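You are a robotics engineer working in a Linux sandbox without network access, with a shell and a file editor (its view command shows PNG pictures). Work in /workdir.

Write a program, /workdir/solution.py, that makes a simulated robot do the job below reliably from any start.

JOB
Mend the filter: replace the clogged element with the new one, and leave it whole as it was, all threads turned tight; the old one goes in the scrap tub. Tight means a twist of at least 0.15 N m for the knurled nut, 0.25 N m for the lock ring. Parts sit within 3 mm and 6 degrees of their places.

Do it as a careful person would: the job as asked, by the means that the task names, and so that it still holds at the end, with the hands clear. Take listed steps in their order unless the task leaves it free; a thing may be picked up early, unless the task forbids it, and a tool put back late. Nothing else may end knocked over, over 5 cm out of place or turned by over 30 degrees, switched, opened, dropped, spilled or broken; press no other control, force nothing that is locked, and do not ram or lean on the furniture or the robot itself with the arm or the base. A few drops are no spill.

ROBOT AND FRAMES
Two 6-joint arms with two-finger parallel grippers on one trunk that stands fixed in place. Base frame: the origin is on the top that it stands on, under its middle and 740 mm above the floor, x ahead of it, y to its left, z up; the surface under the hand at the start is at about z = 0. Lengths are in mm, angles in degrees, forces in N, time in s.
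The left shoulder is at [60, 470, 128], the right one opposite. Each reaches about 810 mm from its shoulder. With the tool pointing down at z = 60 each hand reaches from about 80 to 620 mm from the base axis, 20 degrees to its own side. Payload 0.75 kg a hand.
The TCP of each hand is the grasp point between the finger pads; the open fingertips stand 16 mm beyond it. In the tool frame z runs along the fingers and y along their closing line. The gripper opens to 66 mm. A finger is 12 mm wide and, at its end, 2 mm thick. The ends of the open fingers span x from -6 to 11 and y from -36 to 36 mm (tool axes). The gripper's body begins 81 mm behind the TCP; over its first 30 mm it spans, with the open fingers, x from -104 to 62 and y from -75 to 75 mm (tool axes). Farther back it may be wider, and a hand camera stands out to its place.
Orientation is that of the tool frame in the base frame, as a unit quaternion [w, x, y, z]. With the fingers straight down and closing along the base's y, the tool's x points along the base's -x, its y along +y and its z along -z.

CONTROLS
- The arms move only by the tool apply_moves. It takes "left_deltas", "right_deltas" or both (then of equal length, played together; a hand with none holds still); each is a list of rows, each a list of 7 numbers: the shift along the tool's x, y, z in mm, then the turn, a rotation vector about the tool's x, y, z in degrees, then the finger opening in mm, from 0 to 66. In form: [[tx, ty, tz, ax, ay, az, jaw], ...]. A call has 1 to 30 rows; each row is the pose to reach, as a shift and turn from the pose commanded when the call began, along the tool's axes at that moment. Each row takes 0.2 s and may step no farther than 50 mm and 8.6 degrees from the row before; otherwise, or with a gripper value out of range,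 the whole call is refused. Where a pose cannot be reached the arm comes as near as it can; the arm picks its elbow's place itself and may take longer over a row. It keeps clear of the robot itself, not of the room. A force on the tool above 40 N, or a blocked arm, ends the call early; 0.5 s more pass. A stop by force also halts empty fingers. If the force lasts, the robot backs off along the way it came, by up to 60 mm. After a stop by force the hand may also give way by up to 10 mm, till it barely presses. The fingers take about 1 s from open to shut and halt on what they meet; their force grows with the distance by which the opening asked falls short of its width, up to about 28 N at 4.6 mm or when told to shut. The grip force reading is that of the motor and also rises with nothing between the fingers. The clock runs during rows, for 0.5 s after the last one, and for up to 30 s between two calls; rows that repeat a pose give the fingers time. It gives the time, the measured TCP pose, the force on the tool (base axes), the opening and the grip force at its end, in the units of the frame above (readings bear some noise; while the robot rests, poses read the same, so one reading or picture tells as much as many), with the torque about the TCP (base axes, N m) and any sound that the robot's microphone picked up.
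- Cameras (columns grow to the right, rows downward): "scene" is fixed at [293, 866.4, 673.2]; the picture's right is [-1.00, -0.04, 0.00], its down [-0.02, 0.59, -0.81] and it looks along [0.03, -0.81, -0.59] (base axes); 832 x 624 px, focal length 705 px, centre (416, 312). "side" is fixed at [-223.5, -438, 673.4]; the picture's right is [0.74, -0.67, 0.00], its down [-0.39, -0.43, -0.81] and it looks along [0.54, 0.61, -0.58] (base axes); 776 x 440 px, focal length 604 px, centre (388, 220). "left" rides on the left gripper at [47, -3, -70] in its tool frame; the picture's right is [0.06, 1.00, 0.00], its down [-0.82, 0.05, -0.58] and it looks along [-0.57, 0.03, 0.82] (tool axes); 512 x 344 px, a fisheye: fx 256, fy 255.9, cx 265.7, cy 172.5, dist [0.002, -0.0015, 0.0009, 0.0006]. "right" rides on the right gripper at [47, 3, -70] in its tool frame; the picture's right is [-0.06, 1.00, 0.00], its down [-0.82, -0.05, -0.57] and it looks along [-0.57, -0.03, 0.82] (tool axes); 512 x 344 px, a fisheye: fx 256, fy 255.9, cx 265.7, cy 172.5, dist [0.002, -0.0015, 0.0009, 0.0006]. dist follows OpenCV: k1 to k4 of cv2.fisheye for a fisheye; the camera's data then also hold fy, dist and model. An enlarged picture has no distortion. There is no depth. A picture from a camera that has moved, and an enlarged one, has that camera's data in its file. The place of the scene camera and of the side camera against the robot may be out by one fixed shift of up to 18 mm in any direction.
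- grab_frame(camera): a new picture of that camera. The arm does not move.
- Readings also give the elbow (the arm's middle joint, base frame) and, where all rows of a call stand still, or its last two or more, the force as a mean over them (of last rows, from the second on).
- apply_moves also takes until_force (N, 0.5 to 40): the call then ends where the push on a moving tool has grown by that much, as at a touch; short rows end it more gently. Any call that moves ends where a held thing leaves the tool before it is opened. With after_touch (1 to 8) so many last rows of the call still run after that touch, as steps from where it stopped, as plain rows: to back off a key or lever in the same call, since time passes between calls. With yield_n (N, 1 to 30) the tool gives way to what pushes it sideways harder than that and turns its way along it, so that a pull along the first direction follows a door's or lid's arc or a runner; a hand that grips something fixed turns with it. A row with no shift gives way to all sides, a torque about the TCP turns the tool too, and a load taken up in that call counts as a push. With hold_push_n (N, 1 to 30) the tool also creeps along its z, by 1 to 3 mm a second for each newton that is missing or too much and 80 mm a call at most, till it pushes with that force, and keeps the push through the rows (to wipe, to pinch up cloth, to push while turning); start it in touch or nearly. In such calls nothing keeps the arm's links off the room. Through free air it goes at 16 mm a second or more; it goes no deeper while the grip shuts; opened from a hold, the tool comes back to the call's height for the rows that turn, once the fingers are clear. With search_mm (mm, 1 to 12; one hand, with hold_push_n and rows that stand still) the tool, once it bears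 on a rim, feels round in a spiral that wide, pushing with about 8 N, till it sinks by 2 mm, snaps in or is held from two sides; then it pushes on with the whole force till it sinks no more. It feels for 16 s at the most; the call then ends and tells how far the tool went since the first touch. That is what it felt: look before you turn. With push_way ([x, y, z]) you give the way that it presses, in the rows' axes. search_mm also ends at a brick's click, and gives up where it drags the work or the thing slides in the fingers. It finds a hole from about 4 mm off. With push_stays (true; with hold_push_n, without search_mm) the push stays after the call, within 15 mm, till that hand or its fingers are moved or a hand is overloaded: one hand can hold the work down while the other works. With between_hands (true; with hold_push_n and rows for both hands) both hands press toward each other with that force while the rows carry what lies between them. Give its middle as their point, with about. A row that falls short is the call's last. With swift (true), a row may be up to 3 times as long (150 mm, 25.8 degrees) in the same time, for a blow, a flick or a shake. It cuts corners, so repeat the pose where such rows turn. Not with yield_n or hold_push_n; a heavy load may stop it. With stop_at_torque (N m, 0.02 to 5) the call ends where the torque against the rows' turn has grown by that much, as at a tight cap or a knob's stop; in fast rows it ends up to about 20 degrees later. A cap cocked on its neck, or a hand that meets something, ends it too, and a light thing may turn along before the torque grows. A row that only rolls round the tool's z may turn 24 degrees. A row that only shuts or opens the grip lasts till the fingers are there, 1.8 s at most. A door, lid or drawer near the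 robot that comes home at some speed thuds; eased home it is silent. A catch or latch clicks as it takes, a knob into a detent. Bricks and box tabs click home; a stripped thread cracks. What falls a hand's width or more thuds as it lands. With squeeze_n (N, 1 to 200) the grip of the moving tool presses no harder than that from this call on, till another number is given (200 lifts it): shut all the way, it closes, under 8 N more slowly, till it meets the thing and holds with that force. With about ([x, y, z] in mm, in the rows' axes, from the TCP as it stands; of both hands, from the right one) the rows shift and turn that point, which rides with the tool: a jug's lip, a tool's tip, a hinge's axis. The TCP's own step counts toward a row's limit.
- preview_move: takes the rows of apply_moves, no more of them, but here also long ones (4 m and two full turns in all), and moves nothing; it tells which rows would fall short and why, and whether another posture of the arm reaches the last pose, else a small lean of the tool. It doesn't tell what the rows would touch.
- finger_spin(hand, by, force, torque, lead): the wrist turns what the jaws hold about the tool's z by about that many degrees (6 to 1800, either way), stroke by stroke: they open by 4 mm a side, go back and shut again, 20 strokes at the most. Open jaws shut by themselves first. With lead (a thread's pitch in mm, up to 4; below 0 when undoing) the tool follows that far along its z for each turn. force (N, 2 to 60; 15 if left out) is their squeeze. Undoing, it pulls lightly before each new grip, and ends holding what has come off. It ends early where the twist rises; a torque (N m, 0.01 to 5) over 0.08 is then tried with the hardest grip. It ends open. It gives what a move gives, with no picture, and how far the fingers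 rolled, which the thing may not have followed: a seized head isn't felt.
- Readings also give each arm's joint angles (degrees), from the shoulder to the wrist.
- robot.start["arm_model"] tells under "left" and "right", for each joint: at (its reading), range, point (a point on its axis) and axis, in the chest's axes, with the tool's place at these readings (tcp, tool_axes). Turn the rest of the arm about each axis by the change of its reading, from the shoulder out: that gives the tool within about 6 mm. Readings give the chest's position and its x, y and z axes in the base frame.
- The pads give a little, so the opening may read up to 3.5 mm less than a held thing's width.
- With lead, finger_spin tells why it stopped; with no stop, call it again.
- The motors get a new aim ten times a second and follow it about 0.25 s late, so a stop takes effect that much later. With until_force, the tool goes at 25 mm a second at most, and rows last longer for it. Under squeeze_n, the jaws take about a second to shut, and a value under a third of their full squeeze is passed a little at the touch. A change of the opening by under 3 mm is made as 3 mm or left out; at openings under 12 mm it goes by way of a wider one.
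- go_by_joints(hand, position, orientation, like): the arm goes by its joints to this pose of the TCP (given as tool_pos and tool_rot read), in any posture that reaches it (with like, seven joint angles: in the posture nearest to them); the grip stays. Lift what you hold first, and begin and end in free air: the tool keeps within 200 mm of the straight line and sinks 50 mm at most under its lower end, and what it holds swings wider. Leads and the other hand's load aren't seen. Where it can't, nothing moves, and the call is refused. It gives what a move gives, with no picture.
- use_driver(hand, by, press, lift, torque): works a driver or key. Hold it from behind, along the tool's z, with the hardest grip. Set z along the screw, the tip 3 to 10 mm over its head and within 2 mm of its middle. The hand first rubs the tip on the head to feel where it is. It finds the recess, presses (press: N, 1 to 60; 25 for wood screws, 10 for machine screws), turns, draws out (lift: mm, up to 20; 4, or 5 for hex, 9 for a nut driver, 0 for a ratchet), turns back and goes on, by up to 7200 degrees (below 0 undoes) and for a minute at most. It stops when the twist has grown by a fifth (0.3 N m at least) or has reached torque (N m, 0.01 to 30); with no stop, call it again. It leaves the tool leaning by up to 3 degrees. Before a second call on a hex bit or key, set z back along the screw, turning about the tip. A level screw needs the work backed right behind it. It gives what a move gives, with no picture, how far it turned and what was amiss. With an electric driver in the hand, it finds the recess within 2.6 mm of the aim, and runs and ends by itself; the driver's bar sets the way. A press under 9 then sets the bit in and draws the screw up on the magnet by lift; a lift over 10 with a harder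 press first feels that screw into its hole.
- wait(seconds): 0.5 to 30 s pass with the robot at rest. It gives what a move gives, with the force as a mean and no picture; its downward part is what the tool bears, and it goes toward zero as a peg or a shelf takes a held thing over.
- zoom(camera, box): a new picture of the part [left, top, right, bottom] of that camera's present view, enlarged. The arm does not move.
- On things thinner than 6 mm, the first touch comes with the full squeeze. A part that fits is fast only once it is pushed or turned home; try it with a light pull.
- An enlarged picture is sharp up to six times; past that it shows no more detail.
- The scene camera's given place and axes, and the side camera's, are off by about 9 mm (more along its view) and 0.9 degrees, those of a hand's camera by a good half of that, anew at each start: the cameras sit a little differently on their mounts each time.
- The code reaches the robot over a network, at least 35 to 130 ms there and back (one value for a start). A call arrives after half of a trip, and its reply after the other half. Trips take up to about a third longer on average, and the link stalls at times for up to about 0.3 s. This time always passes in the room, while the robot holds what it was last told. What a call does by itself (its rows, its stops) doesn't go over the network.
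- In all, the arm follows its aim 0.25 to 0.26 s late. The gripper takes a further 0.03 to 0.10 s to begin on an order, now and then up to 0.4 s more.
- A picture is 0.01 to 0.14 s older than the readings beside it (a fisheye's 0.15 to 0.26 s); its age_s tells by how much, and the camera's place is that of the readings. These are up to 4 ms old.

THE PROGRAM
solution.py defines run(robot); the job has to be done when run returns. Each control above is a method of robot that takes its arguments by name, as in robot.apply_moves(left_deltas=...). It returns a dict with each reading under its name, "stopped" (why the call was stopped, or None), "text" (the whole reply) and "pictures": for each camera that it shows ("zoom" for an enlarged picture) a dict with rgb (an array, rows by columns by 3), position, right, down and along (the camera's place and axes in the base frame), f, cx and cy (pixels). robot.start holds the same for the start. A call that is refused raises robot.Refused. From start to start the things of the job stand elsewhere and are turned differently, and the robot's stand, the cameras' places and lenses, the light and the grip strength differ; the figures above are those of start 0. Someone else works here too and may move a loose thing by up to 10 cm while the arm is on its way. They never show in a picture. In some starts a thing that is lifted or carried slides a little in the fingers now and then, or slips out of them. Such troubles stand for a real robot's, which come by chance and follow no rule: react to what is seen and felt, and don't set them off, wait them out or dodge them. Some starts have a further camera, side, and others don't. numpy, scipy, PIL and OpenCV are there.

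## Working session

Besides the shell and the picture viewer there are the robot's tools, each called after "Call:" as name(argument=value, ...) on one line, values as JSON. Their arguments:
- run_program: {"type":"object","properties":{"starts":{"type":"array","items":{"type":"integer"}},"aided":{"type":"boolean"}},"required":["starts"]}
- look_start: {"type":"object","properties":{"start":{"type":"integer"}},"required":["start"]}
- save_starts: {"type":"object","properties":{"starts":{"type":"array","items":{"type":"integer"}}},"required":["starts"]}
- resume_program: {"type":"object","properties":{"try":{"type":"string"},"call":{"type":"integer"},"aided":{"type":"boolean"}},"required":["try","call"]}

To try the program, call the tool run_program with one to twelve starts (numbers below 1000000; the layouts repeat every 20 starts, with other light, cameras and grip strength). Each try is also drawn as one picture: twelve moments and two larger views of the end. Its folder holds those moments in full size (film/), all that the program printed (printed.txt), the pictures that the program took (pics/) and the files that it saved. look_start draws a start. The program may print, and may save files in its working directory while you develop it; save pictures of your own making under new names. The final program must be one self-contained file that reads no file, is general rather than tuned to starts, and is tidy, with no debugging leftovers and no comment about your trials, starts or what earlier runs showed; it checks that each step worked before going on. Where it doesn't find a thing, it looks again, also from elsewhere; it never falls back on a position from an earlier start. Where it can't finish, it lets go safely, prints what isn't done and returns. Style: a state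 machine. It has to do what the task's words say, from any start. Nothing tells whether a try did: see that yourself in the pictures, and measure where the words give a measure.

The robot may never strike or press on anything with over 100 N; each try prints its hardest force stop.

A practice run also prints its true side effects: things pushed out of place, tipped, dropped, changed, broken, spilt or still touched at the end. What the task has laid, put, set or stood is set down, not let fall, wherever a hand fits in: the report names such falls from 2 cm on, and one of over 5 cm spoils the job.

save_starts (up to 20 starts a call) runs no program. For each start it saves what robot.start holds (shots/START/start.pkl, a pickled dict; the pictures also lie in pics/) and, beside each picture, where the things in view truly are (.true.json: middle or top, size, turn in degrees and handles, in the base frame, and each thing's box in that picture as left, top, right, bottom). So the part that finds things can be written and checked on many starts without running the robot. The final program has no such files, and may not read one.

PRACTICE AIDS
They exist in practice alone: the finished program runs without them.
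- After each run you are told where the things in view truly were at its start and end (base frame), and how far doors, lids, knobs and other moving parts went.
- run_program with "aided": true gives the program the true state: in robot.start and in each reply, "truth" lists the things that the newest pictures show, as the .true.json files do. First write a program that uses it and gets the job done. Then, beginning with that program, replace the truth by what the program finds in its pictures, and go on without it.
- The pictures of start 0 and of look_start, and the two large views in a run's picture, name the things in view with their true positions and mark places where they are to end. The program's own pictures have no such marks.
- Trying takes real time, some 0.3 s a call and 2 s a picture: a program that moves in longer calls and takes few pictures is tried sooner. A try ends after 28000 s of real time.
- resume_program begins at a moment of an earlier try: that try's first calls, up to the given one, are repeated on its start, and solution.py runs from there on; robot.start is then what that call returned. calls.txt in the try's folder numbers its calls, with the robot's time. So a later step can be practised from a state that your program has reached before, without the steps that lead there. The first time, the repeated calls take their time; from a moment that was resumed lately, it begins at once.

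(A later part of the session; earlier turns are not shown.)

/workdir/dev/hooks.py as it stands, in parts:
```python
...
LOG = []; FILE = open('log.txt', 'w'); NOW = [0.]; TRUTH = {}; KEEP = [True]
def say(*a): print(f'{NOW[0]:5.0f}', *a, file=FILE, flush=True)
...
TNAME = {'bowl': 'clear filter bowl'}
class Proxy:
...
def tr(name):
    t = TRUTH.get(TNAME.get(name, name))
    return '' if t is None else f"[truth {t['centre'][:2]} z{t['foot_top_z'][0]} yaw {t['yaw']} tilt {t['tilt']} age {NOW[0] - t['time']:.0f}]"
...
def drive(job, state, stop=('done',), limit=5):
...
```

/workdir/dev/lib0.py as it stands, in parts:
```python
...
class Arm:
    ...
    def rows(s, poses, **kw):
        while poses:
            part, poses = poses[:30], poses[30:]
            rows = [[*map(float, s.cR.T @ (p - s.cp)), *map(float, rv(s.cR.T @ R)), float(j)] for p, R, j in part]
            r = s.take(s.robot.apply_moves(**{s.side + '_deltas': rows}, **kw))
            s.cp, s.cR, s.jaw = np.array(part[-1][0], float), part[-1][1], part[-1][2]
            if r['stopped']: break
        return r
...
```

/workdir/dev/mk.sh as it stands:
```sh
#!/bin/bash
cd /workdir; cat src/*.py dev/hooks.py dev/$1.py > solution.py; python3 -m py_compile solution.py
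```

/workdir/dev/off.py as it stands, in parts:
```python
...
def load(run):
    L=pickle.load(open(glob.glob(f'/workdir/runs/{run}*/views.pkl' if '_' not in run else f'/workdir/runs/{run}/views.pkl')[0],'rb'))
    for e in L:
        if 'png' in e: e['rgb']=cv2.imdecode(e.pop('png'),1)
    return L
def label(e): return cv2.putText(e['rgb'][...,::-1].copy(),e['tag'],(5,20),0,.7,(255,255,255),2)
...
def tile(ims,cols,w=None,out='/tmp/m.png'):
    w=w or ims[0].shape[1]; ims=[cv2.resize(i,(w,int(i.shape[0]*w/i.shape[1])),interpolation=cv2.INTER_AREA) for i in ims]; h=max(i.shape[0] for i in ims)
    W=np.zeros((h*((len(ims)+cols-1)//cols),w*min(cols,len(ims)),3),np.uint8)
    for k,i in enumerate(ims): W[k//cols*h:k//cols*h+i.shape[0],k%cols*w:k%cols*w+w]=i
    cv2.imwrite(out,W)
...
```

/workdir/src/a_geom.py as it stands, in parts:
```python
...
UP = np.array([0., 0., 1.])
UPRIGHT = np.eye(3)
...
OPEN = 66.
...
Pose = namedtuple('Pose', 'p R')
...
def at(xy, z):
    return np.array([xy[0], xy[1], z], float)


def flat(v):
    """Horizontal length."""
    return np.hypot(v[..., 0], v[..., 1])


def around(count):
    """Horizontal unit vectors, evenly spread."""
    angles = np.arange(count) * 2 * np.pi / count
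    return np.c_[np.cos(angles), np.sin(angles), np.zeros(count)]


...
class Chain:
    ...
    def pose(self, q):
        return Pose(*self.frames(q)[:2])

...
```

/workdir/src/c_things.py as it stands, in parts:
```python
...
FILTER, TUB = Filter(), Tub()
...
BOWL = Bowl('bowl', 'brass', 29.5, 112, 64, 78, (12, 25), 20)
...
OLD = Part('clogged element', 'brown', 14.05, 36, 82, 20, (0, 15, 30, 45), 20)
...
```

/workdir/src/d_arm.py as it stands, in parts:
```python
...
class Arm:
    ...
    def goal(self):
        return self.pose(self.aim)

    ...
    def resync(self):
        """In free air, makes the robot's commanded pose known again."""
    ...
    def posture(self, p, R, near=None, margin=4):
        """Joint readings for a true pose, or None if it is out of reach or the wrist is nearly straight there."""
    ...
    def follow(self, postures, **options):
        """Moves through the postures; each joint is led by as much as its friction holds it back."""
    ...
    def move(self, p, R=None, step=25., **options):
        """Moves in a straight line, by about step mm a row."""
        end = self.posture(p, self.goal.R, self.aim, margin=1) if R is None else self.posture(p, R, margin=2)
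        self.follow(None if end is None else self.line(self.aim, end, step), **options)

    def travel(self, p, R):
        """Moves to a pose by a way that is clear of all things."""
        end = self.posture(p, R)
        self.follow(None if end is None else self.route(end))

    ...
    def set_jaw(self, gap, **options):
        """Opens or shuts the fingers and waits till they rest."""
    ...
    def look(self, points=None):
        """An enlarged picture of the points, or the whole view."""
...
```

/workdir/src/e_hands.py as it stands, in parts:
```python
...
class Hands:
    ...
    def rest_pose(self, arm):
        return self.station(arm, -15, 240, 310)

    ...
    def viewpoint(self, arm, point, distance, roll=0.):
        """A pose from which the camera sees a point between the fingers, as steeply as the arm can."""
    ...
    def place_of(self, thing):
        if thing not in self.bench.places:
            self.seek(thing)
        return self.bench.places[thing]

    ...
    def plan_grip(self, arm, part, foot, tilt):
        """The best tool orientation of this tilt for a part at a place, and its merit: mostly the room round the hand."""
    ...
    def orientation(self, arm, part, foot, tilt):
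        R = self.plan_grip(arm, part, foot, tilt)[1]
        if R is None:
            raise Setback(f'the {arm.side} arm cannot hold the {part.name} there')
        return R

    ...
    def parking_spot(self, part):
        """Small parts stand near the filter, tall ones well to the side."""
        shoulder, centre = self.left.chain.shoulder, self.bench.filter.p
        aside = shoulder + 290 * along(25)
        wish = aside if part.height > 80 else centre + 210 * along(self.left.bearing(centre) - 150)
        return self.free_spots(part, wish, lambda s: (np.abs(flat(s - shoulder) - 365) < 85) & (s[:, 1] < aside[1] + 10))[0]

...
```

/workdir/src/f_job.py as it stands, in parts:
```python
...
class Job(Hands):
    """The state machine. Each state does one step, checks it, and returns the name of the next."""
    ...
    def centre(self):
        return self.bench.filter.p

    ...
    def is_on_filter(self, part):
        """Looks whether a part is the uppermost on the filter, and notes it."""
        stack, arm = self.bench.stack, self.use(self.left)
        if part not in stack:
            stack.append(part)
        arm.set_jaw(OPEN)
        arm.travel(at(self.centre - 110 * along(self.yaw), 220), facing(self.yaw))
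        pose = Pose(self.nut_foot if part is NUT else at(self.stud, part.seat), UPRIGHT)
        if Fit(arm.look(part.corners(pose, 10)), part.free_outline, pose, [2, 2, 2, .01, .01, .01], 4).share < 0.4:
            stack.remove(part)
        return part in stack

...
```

```bash
cd /workdir; sed -i "s/\[2, 2, 2, .01, .01, .01\], 4).share < 0.4:/[2, 2, 2, .01, .01, .01], 4).share < 0.26:/" src/f_job.py; grep -n "share < 0.26" src/f_job.py
cat > dev/s7.py <<'E'
import random
def let_go(job, arm, spot):
    part = arm.load.part; R = job.orientation(arm, part, spot, arm.load.tilt)
    route = arm.route(arm.posture(spot + 25 * UP - R @ arm.load.foot, R))
    k = random.randrange(1, max(2, int(len(route) * 0.9))); orig = arm.apply
    def apply(rows, **o):
        for r in rows[k:]: r[6] = min(66., part.width + 14)
        return orig(rows, **o)
    arm.apply = apply
    try: arm.follow(route[:k + 2])
    except Setback as e: say('  setback', e)
    del arm.apply
    at_ = arm.pose(route[k - 1]); arm.load = None; arm.set_jaw(OPEN)
    arm.move(arm.goal.p + 30 * UP); arm.resync(); arm.travel(*job.rest_pose(arm)); job.robot.wait(seconds=2)
    for cam in job.robot.start['pictures']: job.robot.grab_frame(camera=cam)
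    t = TRUTH.get(TNAME.get(part.name, part.name))
    print(f"DROP {part.name} k={k}/{len(route)} from {(at_.p - job.centre).round()} ->", (np.array(t['centre'][:2]) - TRUTH['swirl vane']['centre'][:2]).round(), t['foot_top_z'], 'tilt', t['tilt'], 'age', round(NOW[0] - t['time']), *([tr('lock ring'), tr('bowl')] if part is BOWL else []))
    p = at(np.array(t['centre'][:2]) - TRUTH['swirl vane']['centre'][:2] + job.centre[:2], 0)
    if flat(p - job.centre) > 30: job.bench.places[part] = Pose(p, UPRIGHT)
    for d in (260, 130):
        try:
            arm.travel(*job.viewpoint(arm, p, d)); v = arm.look(); LOG[-1].update(part=part.name, truth=dict(TRUTH[TNAME.get(part.name, part.name)]), near=p)
            if d == 130: v = arm.look(at(p, 20) + 62 * around(8)); LOG[-1].update(part=part.name, truth=dict(TRUTH[TNAME.get(part.name, part.name)]), near=p)
        except Setback as e: say('  no view', e)
def put_aside(job):
    let_go(job, job.left, job.parking_spot(job.left.load.part)); return 'choose'
def scrap(job):
    let_go(job, job.left, job.parking_spot(OLD) if random.random() < .5 or job.plan_grip(job.left, OLD, job.place_of(TUB).p + 4 * UP, job.left.load.tilt)[1] is None else job.place_of(TUB).p + 4 * UP); return 'done'
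Job.put_aside, Job.scrap = put_aside, scrap
def run(robot):
    random.seed(int(robot.start['left_tool_pos'][0] * 100))
    drive(Job(Proxy(robot)), 'gauge_left', limit=1)
E
dev/mk.sh s7
```

```text
479:        if Fit(arm.look(part.corners(pose, 10)), part.free_outline, pose, [2, 2, 2, .01, .01, .01], 4).share < 0.26:
```

Call:
run_program(starts=[0,1,2,4,5,6,10,12,14,18], aided=true)

```text
start 0: the program ran to its end; ended at 844 s after 478 calls; force stops 0; side effects: filter clogged was dropped, not set down; picture: runs/029_start0/film.png
truly, at the start (base frame, mm): swirl vane middle [320.0, 150.0, 76.0], turned -90.0 degrees; new element middle [428.0, -16.0, 18.0], turned 24.0 degrees; end seal middle [320.0, 150.0, 122.0], turned -90.0 degrees; baffle disc middle [320.0, 150.0, 133.0], turned -90.0 degrees; clear filter bowl middle [320.0, 150.0, 120.0], turned -90.0 degrees; knurled nut middle [320.0, 150.0, 145.0], turned -90.0 degrees; lock ring middle [320.0, 150.0, 64.0], turned -90.0 degrees; bowl guard middle [320.0, 150.0, 121.0], turned -90.0 degrees; clogged element middle [320.0, 150.0, 100.0], turned -90.0 degrees; scrap tub top [350.0, -180.0, 4.0], turned -90.0 degrees; scrap tub middle [350.0, -180.0, 23.0], turned -90.0 degrees; leaflet middle [584.0, 282.0, 133.0], turned -106.0 degrees
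truly, at the end (base frame, mm): swirl vane middle [320.0, 150.0, 76.0], turned -89.0 degrees; new element middle [428.0, -16.0, 18.0], turned 24.0 degrees; end seal middle [187.0, 162.0, 13.0], turned 82.0 degrees; baffle disc middle [206.0, 189.0, 16.0], turned -84.0 degrees; clear filter bowl middle [331.0, 527.0, 56.0], turned -11.0 degrees; knurled nut middle [233.0, 192.0, 7.0], turned -33.0 degrees; lock ring middle [331.0, 527.0, 10.0], turned 62.0 degrees; bowl guard middle [316.0, 338.0, 26.0], turned -13.0 degrees; clogged element middle [258.0, 200.0, 21.0], turned -91.0 degrees; scrap tub top [350.0, -180.0, 4.0], turned -90.0 degrees; leaflet middle [584.0, 282.0, 133.0], turned -106.0 degrees; scrap tub middle [350.0, -180.0, 23.0], turned -90.0 degrees
DROP bowl guard k=15/25 from [ 21. 249. 215.] -> [ -4. 188.] [-9.0, 61.0] tilt 90 age 0
DROP bowl k=16/22 from [ 11. 373. 145.] -> [ 11. 377.] [0.0, 112.0] tilt 0 age 0 [truth [331.0, 527.0] z0.0 yaw 62.0 tilt 0 age 0] [truth [331.0, 527.0] z0.0 yaw -11.0 tilt 0 age 0]
DROP knurled nut k=10/17 from [-91.  43. 142.] -> [-87.  42.] [0.0, 13.0] tilt 0 age 0
DROP baffle disc k=10/17 from [-89.  41. 140.] -> [-96.  42.] [13.0, 25.0] tilt 0 age 0
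DROP end seal k=11/17 from [-111.   41.  121.] -> [-133.   12.] [-5.0, 30.0] tilt 90 age 0
DROP clogged element k=9/17 from [-69.  40. 172.] -> [-62.  50.] [-5.0, 47.0] tilt 59 age 0
reached done

start 1: the program ran to its end; ended at 593 s after 340 calls; force stops 0; side effects: none; picture: runs/029_start1/film.png
truly, at the start (base frame, mm): swirl vane middle [320.0, 150.0, 76.0], turned -90.0 degrees; new element middle [502.0, 22.0, 18.0], turned -47.0 degrees; end seal middle [320.0, 150.0, 122.0], turned -90.0 degrees; baffle disc middle [320.0, 150.0, 133.0], turned -90.0 degrees; clear filter bowl middle [320.0, 150.0, 120.0], turned -90.0 degrees; knurled nut middle [320.0, 150.0, 145.0], turned -90.0 degrees; lock ring middle [320.0, 150.0, 64.0], turned -90.0 degrees; bowl guard middle [320.0, 150.0, 121.0], turned -90.0 degrees; clogged element middle [320.0, 150.0, 100.0], turned -90.0 degrees; scrap tub top [263.0, -40.0, 4.0], turned -78.0 degrees; leaflet middle [648.0, 140.0, 133.0], turned -90.0 degrees
truly, at the end (base frame, mm): swirl vane middle [320.0, 150.0, 76.0], turned -90.0 degrees; new element middle [502.0, 22.0, 18.0], turned -47.0 degrees; clear filter bowl middle [320.0, 150.0, 120.0], turned -84.0 degrees; lock ring middle [320.0, 150.0, 71.0], turned 82.0 degrees; bowl guard middle [321.0, 150.0, 126.0], turned 128.0 degrees; clogged element middle [320.0, 150.0, 100.0], turned -90.0 degrees; scrap tub top [263.0, -40.0, 4.0], turned -78.0 degrees
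DROP bowl guard k=1/25 from [  2.   6. 275.] -> [0. 0.] [76.0, 168.0] tilt 0 age 0
504 SETBACK in take_off Setback('the fingers have missed the bowl')
578 SETBACK in take_off Setback('the fingers have missed the bowl')
GAVE UP
Not done: the clogged element into the scrap tub, the new element on, the bowl guard on, the guard snapped home

start 2: the program ran to its end; ended at 285 s after 164 calls; force stops 4, the hardest at 50 N; side effects: none; picture: runs/029_start2/film.png
truly, at the start (base frame, mm): swirl vane middle [320.0, 50.0, 76.0], turned -90.0 degrees; new element middle [342.0, -95.0, 18.0], turned -78.0 degrees; baffle disc middle [320.0, 50.0, 133.0], turned -90.0 degrees; clear filter bowl middle [320.0, 50.0, 120.0], turned -90.0 degrees; knurled nut middle [320.0, 50.0, 145.0], turned -90.0 degrees; lock ring middle [320.0, 50.0, 64.0], turned -90.0 degrees; bowl guard middle [320.0, 50.0, 121.0], turned -90.0 degrees; clogged element middle [320.0, 50.0, 100.0], turned -90.0 degrees; scrap tub top [212.0, -105.0, 4.0], turned 136.0 degrees; scrap tub middle [212.0, -105.0, 23.0], turned 136.0 degrees; leaflet middle [534.0, -73.0, 133.0], turned -91.0 degrees
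truly, at the end (base frame, mm): swirl vane middle [320.0, 50.0, 76.0], turned -90.0 degrees; new element middle [342.0, -95.0, 18.0], turned -78.0 degrees; end seal middle [320.0, 50.0, 122.0], turned -90.0 degrees; baffle disc middle [320.0, 50.0, 133.0], turned -90.0 degrees; clear filter bowl middle [320.0, 50.0, 120.0], turned -90.0 degrees; knurled nut middle [320.0, 50.0, 145.0], turned -90.0 degrees; lock ring middle [320.0, 50.0, 65.0], turned 0.0 degrees; bowl guard middle [300.0, 169.0, 46.0], turned -62.0 degrees; clogged element middle [320.0, 50.0, 100.0], turned -90.0 degrees; scrap tub top [212.0, -105.0, 4.0], turned 136.0 degrees; scrap tub middle [212.0, -105.0, 23.0], turned 136.0 degrees; leaflet middle [534.0, -73.0, 133.0], turned -91.0 degrees
DROP bowl guard k=10/28 from [-23. 102. 267.] -> [-22. 113.] [0.0, 93.0] tilt 0 age 0
271 SETBACK in undo_ring Setback('stopped in row 11 (left hand): the force on the tool passed its limit at 50 N (the readings are from after the stop); the commanded pose is now the measured one')
277 SETBACK in recover Setback('stopped in row 4 (left hand): the force on the tool passed its limit at 47 N (the readings are from after the stop); the commanded pose is now the measured one')
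GAVE UP
Not done: the clogged element into the scrap tub, the new element on, the bowl guard on, the guard snapped home

start 4: the program ran to its end; ended at 852 s after 494 calls; force stops 0; side effects: none; picture: runs/029_start4/film.png
truly, at the start (base frame, mm): swirl vane middle [320.0, 50.0, 76.0], turned -90.0 degrees; new element middle [292.0, -149.0, 18.0], turned -142.0 degrees; end seal middle [320.0, 50.0, 122.0], turned -90.0 degrees; baffle disc middle [320.0, 50.0, 133.0], turned -90.0 degrees; clear filter bowl middle [320.0, 50.0, 120.0], turned -90.0 degrees; lock ring middle [320.0, 50.0, 64.0], turned -90.0 degrees; bowl guard middle [320.0, 50.0, 121.0], turned -90.0 degrees; clogged element middle [320.0, 50.0, 100.0], turned -90.0 degrees; scrap tub top [350.0, -280.0, 4.0], turned -90.0 degrees; scrap tub middle [350.0, -280.0, 23.0], turned -90.0 degrees
truly, at the end (base frame, mm): swirl vane middle [320.0, 50.0, 76.0], turned -90.0 degrees; new element middle [292.0, -149.0, 18.0], turned -142.0 degrees; end seal middle [293.0, 94.0, 15.0], turned -78.0 degrees; baffle disc middle [257.0, 333.0, 6.0], turned 168.0 degrees; clear filter bowl middle [309.0, 465.0, 56.0], turned -15.0 degrees; knurled nut middle [138.0, 109.0, 7.0], turned -177.0 degrees; lock ring middle [309.0, 464.0, 10.0], turned 76.0 degrees; bowl guard middle [341.0, 410.0, 46.0], turned -43.0 degrees; clogged element middle [176.0, 156.0, 18.0], turned -96.0 degrees; scrap tub top [350.0, -280.0, 4.0], turned -90.0 degrees; scrap tub middle [350.0, -280.0, 23.0], turned -90.0 degrees
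DROP bowl guard k=19/29 from [ 20. 359. 190.] -> [ 21. 360.] [0.0, 93.0] tilt 0 age 0
DROP bowl k=18/29 from [-17. 414. 206.] -> [-11. 415.] [0.0, 112.0] tilt 0 age 0 [truth [309.0, 464.0] z0.0 yaw 76.0 tilt 0 age 0] [truth [309.0, 465.0] z0.0 yaw -15.0 tilt 0 age 0]
DROP knurled nut k=9/17 from [-66.  56. 161.] -> [-182.   59.] [0.0, 13.0] tilt 180 age 0
DROP baffle disc k=5/17 from [-25.  40. 199.] -> [-63. 283.] [0.0, 12.0] tilt 180 age 0
DROP end seal k=5/17 from [-25.  40. 198.] -> [-27.  44.] [10.0, 19.0] tilt 0 age 0
DROP clogged element k=13/17 from [-146.  105.   93.] -> [-144.  106.] [0.0, 36.0] tilt 0 age 0
reached done

start 5: the program ran to its end; ended at 791 s after 457 calls; force stops 0; side effects: none; picture: runs/029_start5/film.png
truly, at the start (base frame, mm): swirl vane middle [270.0, 150.0, 76.0], turned -90.0 degrees; new element middle [329.0, -39.0, 18.0], turned -111.0 degrees; end seal middle [270.0, 150.0, 122.0], turned -90.0 degrees; baffle disc middle [270.0, 150.0, 133.0], turned -90.0 degrees; clear filter bowl middle [270.0, 150.0, 120.0], turned -90.0 degrees; knurled nut middle [270.0, 150.0, 145.0], turned -90.0 degrees; lock ring middle [270.0, 150.0, 64.0], turned -90.0 degrees; bowl guard middle [270.0, 150.0, 121.0], turned -90.0 degrees; clogged element middle [270.0, 150.0, 100.0], turned -90.0 degrees; scrap tub top [214.0, -9.0, 4.0], turned -86.0 degrees; leaflet middle [549.0, 222.0, 133.0], turned -107.0 degrees; scrap tub middle [214.0, -9.0, 23.0], turned -86.0 degrees; air hose parcel middle [620.0, -380.0, 45.0], turned -85.0 degrees
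truly, at the end (base frame, mm): swirl vane middle [269.0, 150.0, 76.0], turned -90.0 degrees; new element middle [329.0, -39.0, 18.0], turned -111.0 degrees; end seal middle [194.0, 199.0, 5.0], turned -83.0 degrees; baffle disc middle [307.0, 387.0, 6.0], turned -125.0 degrees; clear filter bowl middle [317.0, 534.0, 56.0], turned -19.0 degrees; knurled nut middle [150.0, 308.0, 12.0], turned -157.0 degrees; lock ring middle [317.0, 535.0, 10.0], turned 71.0 degrees; bowl guard middle [304.0, 481.0, 26.0], turned -109.0 degrees; clogged element middle [234.0, 19.0, 22.0], turned -84.0 degrees; scrap tub top [214.0, -9.0, 4.0], turned -85.0 degrees; scrap tub middle [214.0, -9.0, 23.0], turned -85.0 degrees; leaflet middle [549.0, 222.0, 133.0], turned -107.0 degrees; air hose parcel middle [620.0, -380.0, 45.0], turned -85.0 degrees
DROP bowl guard k=10/25 from [ 31. 133. 274.] -> [-26. 162.] [-10.0, 62.0] tilt 90 age 0
DROP bowl k=17/22 from [ 44. 394. 137.] -> [ 47. 383.] [0.0, 112.0] tilt 0 age 0 [truth [316.0, 533.0] z0.0 yaw 71.0 tilt 0 age 0] [truth [317.0, 533.0] z0.0 yaw -19.0 tilt 0 age 0]
DROP knurled nut k=4/16 from [-25.  37. 197.] -> [-120.  158.] [-5.0, 28.0] tilt 90 age 0
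DROP baffle disc k=3/16 from [-17.  25. 193.] -> [ 37. 237.] [0.0, 12.0] tilt 180 age 0
DROP end seal k=9/16 from [-65.  40. 153.] -> [-76.  49.] [0.0, 9.0] tilt 0 age 0
DROP clogged element k=12/16 from [ -34. -139.  107.] -> [ -35. -131.] [4.0, 40.0] tilt 0 age 0
reached done

start 6: the program ran to its end; ended at 864 s after 504 calls; force stops 0; side effects: filter clogged was dropped, not set down; picture: runs/029_start6/film.png
truly, at the start (base frame, mm): swirl vane middle [320.0, 150.0, 76.0], turned -90.0 degrees; new element middle [247.0, -110.0, 18.0], turned 129.0 degrees; end seal middle [320.0, 150.0, 122.0], turned -90.0 degrees; baffle disc middle [320.0, 150.0, 133.0], turned -90.0 degrees; clear filter bowl middle [320.0, 150.0, 120.0], turned -90.0 degrees; knurled nut middle [320.0, 150.0, 145.0], turned -90.0 degrees; lock ring middle [320.0, 150.0, 64.0], turned -90.0 degrees; bowl guard middle [320.0, 150.0, 121.0], turned -90.0 degrees; clogged element middle [320.0, 150.0, 100.0], turned -90.0 degrees; scrap tub top [350.0, -180.0, 4.0], turned -90.0 degrees; scrap tub middle [350.0, -180.0, 23.0], turned -90.0 degrees; leaflet middle [585.0, 54.0, 133.0], turned -79.0 degrees
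truly, at the end (base frame, mm): swirl vane middle [320.0, 150.0, 76.0], turned -90.0 degrees; new element middle [247.0, -110.0, 18.0], turned 129.0 degrees; end seal middle [241.0, 198.0, 13.0], turned -98.0 degrees; baffle disc middle [43.0, 45.0, 16.0], turned -75.0 degrees; clear filter bowl middle [423.0, 255.0, 26.0], turned -161.0 degrees; knurled nut middle [213.0, 193.0, 7.0], turned -29.0 degrees; lock ring middle [427.0, 228.0, 29.0], turned -174.0 degrees; bowl guard middle [346.0, 594.0, 26.0], turned -17.0 degrees; clogged element middle [131.0, 201.0, 13.0], turned -97.0 degrees; scrap tub top [350.0, -180.0, 4.0], turned -90.0 degrees; scrap tub middle [350.0, -180.0, 23.0], turned -90.0 degrees
DROP bowl guard k=6/25 from [ 22. 100. 289.] -> [ 26. 444.] [-3.0, 55.0] tilt 90 age 0
DROP bowl k=4/16 from [  4.  44. 264.] -> [103. 105.] [-15.0, 67.0] tilt 97 age 0 [truth [427.0, 228.0] z-6.0 yaw -174.0 tilt 90 age 0] [truth [423.0, 255.0] z-15.0 yaw -161.0 tilt 97 age 0]
DROP knurled nut k=11/17 from [-114.   43.  122.] -> [-107.   43.] [0.0, 13.0] tilt 0 age 0
DROP baffle disc k=1/17 from [ -2.   2. 185.] -> [-277. -105.] [-7.0, 39.0] tilt 90 age 0
DROP end seal k=10/17 from [-90.  39. 141.] -> [-78.  48.] [-5.0, 30.0] tilt 90 age 0
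DROP clogged element k=8/17 from [-54.  38. 188.] -> [-189.   51.] [-5.0, 31.0] tilt 90 age 0
reached done

start 10: the program ran to its end; ended at 846 s after 503 calls; force stops 0; side effects: none; picture: runs/029_start10/film.png
truly, at the start (base frame, mm): swirl vane middle [320.0, 150.0, 76.0], turned -90.0 degrees; new element middle [282.0, -29.0, 18.0], turned -33.0 degrees; baffle disc middle [320.0, 150.0, 133.0], turned -90.0 degrees; clear filter bowl middle [320.0, 150.0, 120.0], turned -90.0 degrees; knurled nut middle [320.0, 150.0, 145.0], turned -90.0 degrees; lock ring middle [320.0, 150.0, 64.0], turned -90.0 degrees; bowl guard middle [320.0, 150.0, 121.0], turned -90.0 degrees; clogged element middle [320.0, 150.0, 100.0], turned -90.0 degrees; scrap tub top [350.0, -180.0, 4.0], turned -90.0 degrees; scrap tub middle [350.0, -180.0, 23.0], turned -90.0 degrees; leaflet middle [579.0, 191.0, 133.0], turned -76.0 degrees
truly, at the end (base frame, mm): swirl vane middle [320.0, 150.0, 76.0], turned -90.0 degrees; new element middle [282.0, -29.0, 18.0], turned -33.0 degrees; end seal middle [149.0, 218.0, 5.0], turned -166.0 degrees; baffle disc middle [216.0, 187.0, 6.0], turned 125.0 degrees; clear filter bowl middle [388.0, 299.0, 25.0], turned -153.0 degrees; knurled nut middle [190.0, 142.0, 12.0], turned -170.0 degrees; lock ring middle [353.0, 328.0, 29.0], turned 50.0 degrees; bowl guard middle [97.0, 338.0, 26.0], turned 114.0 degrees; clogged element middle [136.0, 182.0, 18.0], turned -113.0 degrees; scrap tub top [350.0, -180.0, 4.0], turned -90.0 degrees; scrap tub middle [350.0, -180.0, 23.0], turned -90.0 degrees; leaflet middle [579.0, 191.0, 133.0], turned -76.0 degrees
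DROP bowl guard k=3/25 from [ 10.  40. 281.] -> [-223.  188.] [-10.0, 62.0] tilt 90 age 0
DROP bowl k=10/22 from [  7. 193. 214.] -> [ 68. 149.] [-9.0, 59.0] tilt 95 age 0 [truth [353.0, 328.0] z-6.0 yaw 50.0 tilt 90 age 0] [truth [388.0, 299.0] z-9.0 yaw -153.0 tilt 95 age 0]
DROP knurled nut k=1/16 from [ -3.   5. 186.] -> [0. 0.] [145.0, 158.0] tilt 0 age 0
DROP baffle disc k=11/16 from [-105.   42.  109.] -> [-104.   37.] [0.0, 12.0] tilt 180 age 0
DROP end seal k=6/17 from [-34.  36. 193.] -> [-171.   68.] [0.0, 9.0] tilt 0 age 0
DROP clogged element k=14/18 from [-192.   30.   88.] -> [-184.   32.] [0.0, 36.0] tilt 0 age 0
reached done

start 12: the program ran to its end; ended at 789 s after 454 calls; force stops 0; side effects: filter clogged was dropped, not set down; picture: runs/029_start12/film.png
truly, at the start (base frame, mm): swirl vane middle [270.0, 100.0, 76.0], turned -90.0 degrees; new element middle [370.0, 173.0, 18.0], turned 83.0 degrees; clear filter bowl middle [270.0, 100.0, 120.0], turned -90.0 degrees; knurled nut middle [270.0, 100.0, 145.0], turned -90.0 degrees; lock ring middle [270.0, 100.0, 64.0], turned -90.0 degrees; bowl guard middle [270.0, 100.0, 121.0], turned -90.0 degrees; clogged element middle [270.0, 100.0, 100.0], turned -90.0 degrees; scrap tub top [201.0, -57.0, 4.0], turned 154.0 degrees; scrap tub middle [201.0, -57.0, 23.0], turned 154.0 degrees; leaflet middle [566.0, 185.0, 133.0], turned -75.0 degrees
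truly, at the end (base frame, mm): swirl vane middle [270.0, 100.0, 76.0], turned -90.0 degrees; new element middle [371.0, 166.0, 18.0], turned 83.0 degrees; end seal middle [179.0, 157.0, 5.0], turned -88.0 degrees; baffle disc middle [239.0, 225.0, 16.0], turned 100.0 degrees; clear filter bowl middle [304.0, 481.0, 56.0], turned -4.0 degrees; knurled nut middle [234.0, 322.0, 12.0], turned 127.0 degrees; lock ring middle [304.0, 481.0, 10.0], turned 78.0 degrees; bowl guard middle [275.0, 423.0, 26.0], turned 97.0 degrees; clogged element middle [170.0, 317.0, 13.0], turned 144.0 degrees; scrap tub top [201.0, -57.0, 4.0], turned 154.0 degrees; scrap tub middle [201.0, -57.0, 23.0], turned 154.0 degrees; air hose parcel middle [620.0, -430.0, 45.0], turned -85.0 degrees; leaflet middle [566.0, 185.0, 133.0], turned -75.0 degrees
DROP bowl guard k=7/27 from [ 40. 102. 288.] -> [ 19. 248.] [-9.0, 61.0] tilt 90 age 0
DROP bowl k=17/27 from [ 35. 377. 204.] -> [ 34. 381.] [0.0, 112.0] tilt 0 age 0 [truth [304.0, 480.0] z0.0 yaw 78.0 tilt 0 age 0] [truth [304.0, 481.0] z0.0 yaw -4.0 tilt 0 age 0]
DROP knurled nut k=1/16 from [ -2.   5. 185.] -> [-36. 222.] [-5.0, 28.0] tilt 90 age 0
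DROP baffle disc k=4/16 from [-21.  36. 197.] -> [-31. 125.] [-7.0, 39.0] tilt 90 age 0
DROP end seal k=10/16 from [-89.  57. 131.] -> [-91.  57.] [0.0, 9.0] tilt 0 age 0
DROP clogged element k=2/16 from [ -6.  12. 201.] -> [-100.  217.] [-5.0, 31.0] tilt 90 age 0
reached done

start 14: the program ran to its end; ended at 863 s after 517 calls; force stops 0; side effects: filter clogged was dropped, not set down; picture: runs/029_start14/film.png
truly, at the start (base frame, mm): swirl vane middle [270.0, 100.0, 76.0], turned -90.0 degrees; new element middle [329.0, -30.0, 18.0], turned 122.0 degrees; baffle disc middle [270.0, 100.0, 133.0], turned -90.0 degrees; clear filter bowl middle [270.0, 100.0, 120.0], turned -90.0 degrees; knurled nut middle [270.0, 100.0, 145.0], turned -90.0 degrees; lock ring middle [270.0, 100.0, 64.0], turned -90.0 degrees; bowl guard middle [270.0, 100.0, 121.0], turned -90.0 degrees; clogged element middle [270.0, 100.0, 100.0], turned -90.0 degrees; scrap tub top [183.0, -118.0, 4.0], turned 142.0 degrees; scrap tub middle [183.0, -118.0, 23.0], turned 142.0 degrees; leaflet middle [597.0, 28.0, 133.0], turned -110.0 degrees
truly, at the end (base frame, mm): swirl vane middle [269.0, 100.0, 76.0], turned -90.0 degrees; new element middle [329.0, -30.0, 18.0], turned 122.0 degrees; end seal middle [195.0, 149.0, 5.0], turned -92.0 degrees; baffle disc middle [163.0, 158.0, 6.0], turned -99.0 degrees; clear filter bowl middle [465.0, 535.0, 26.0], turned -81.0 degrees; knurled nut middle [125.0, 172.0, 7.0], turned -26.0 degrees; lock ring middle [439.0, 527.0, 30.0], turned 120.0 degrees; bowl guard middle [322.0, 479.0, 46.0], turned -32.0 degrees; clogged element middle [231.0, 150.0, 23.0], turned -103.0 degrees; scrap tub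 top [183.0, -118.0, 4.0], turned 142.0 degrees; scrap tub middle [183.0, -118.0, 23.0], turned 142.0 degrees; leaflet middle [597.0, 28.0, 133.0], turned -110.0 degrees; air hose parcel middle [620.0, -430.0, 45.0], turned -85.0 degrees
DROP bowl guard k=20/27 from [ 47. 390. 158.] -> [ 52. 379.] [0.0, 93.0] tilt 0 age 0
DROP bowl k=22/27 from [130. 424. 174.] -> [195. 435.] [-15.0, 67.0] tilt 96 age 0 [truth [439.0, 527.0] z-11.0 yaw 120.0 tilt 108 age 0] [truth [465.0, 535.0] z-15.0 yaw -81.0 tilt 96 age 0]
DROP knurled nut k=13/17 from [-148.   67.   82.] -> [-145.   72.] [0.0, 13.0] tilt 0 age 0
DROP baffle disc k=10/18 from [-86.  51. 149.] -> [-93.  56.] [0.0, 12.0] tilt 0 age 0
DROP end seal k=9/18 from [-66.  47. 164.] -> [-65.  48.] [0.0, 20.0] tilt 154 age 0
DROP clogged element k=8/18 from [-51.  46. 193.] -> [-38.  50.] [5.0, 41.0] tilt 90 age 0
reached done

start 18: the program ran to its end; ended at 817 s after 488 calls; force stops 0; side effects: filter clogged was dropped, not set down; picture: runs/029_start18/film.png
truly, at the start (base frame, mm): swirl vane middle [270.0, 100.0, 76.0], turned -90.0 degrees; new element middle [130.0, 49.0, 18.0], turned -108.0 degrees; baffle disc middle [270.0, 100.0, 133.0], turned -90.0 degrees; clear filter bowl middle [270.0, 100.0, 120.0], turned -90.0 degrees; knurled nut middle [270.0, 100.0, 145.0], turned -90.0 degrees; lock ring middle [270.0, 100.0, 64.0], turned -90.0 degrees; bowl guard middle [270.0, 100.0, 121.0], turned -90.0 degrees; clogged element middle [270.0, 100.0, 100.0], turned -90.0 degrees; scrap tub top [317.0, -119.0, 4.0], turned 74.0 degrees; scrap tub middle [317.0, -119.0, 23.0], turned 74.0 degrees; leaflet middle [613.0, 43.0, 133.0], turned -86.0 degrees
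truly, at the end (base frame, mm): swirl vane middle [270.0, 100.0, 76.0], turned -90.0 degrees; new element middle [130.0, 49.0, 18.0], turned -108.0 degrees; end seal middle [75.0, 227.0, 13.0], turned 105.0 degrees; baffle disc middle [192.0, 162.0, 6.0], turned -95.0 degrees; clear filter bowl middle [279.0, 278.0, 25.0], turned 22.0 degrees; knurled nut middle [258.0, 195.0, 7.0], turned 71.0 degrees; lock ring middle [278.0, 232.0, 29.0], turned -3.0 degrees; bowl guard middle [570.0, 339.0, 26.0], turned -60.0 degrees; clogged element middle [217.0, 143.0, 28.0], turned -81.0 degrees; scrap tub top [317.0, -119.0, 4.0], turned 74.0 degrees; scrap tub middle [317.0, -119.0, 23.0], turned 74.0 degrees; leaflet middle [613.0, 43.0, 133.0], turned -86.0 degrees; air hose parcel middle [620.0, -430.0, 45.0], turned -85.0 degrees
DROP bowl guard k=5/27 from [ 32.  82. 287.] -> [300. 239.] [-9.0, 61.0] tilt 90 age 0
DROP bowl k=6/24 from [ 10.  75. 265.] -> [  9. 177.] [-9.0, 59.0] tilt 95 age 0 [truth [280.0, 229.0] z-6.0 yaw 2.0 tilt 90 age 0] [truth [279.0, 277.0] z-9.0 yaw 24.0 tilt 95 age 0]
DROP knurled nut k=3/16 from [-16.  29. 195.] -> [-12.  95.] [0.0, 13.0] tilt 0 age 0
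DROP baffle disc k=10/17 from [-81.  56. 141.] -> [-78.  62.] [0.0, 12.0] tilt 0 age 0
DROP end seal k=1/17 from [ -2.   2. 185.] -> [-195.  127.] [-5.0, 30.0] tilt 90 age 0
DROP clogged element k=9/16 from [-59.  48. 166.] -> [-53.  43.] [10.0, 46.0] tilt 0 age 0
reached done
```

```bash
cd /workdir; cat > /tmp/v.py <<'E'
exec(open('/workdir/dev/off.py').read())
ims=[]
for s in (0,4,5,6,10,12,14,18):
    L=[e for e in load(f'029_start{s}') if 'truth' in e and not e['fisheye']]
    for e in L:
        e['tag']=f"{s} {e['tag'].split()[0]} t{e['truth']['tilt']}"
        im=e['rgb']; h,w=im.shape[:2]; k=240/max(h,w); im=cv2.resize(im,None,fx=k,fy=k,interpolation=cv2.INTER_AREA); W=np.zeros((200,240,3),np.uint8); im=im[max(0,(im.shape[0]-200)//2):][:200]; W[:im.shape[0],:im.shape[1]]=im; e['rgb']=W
        ims.append((e['part'],label(e)))
ims=[i for _,i in sorted(ims,key=lambda x:x[0])]
tile(ims,8,240)
E
python3 /tmp/v.py
```

```text
(no output)
```

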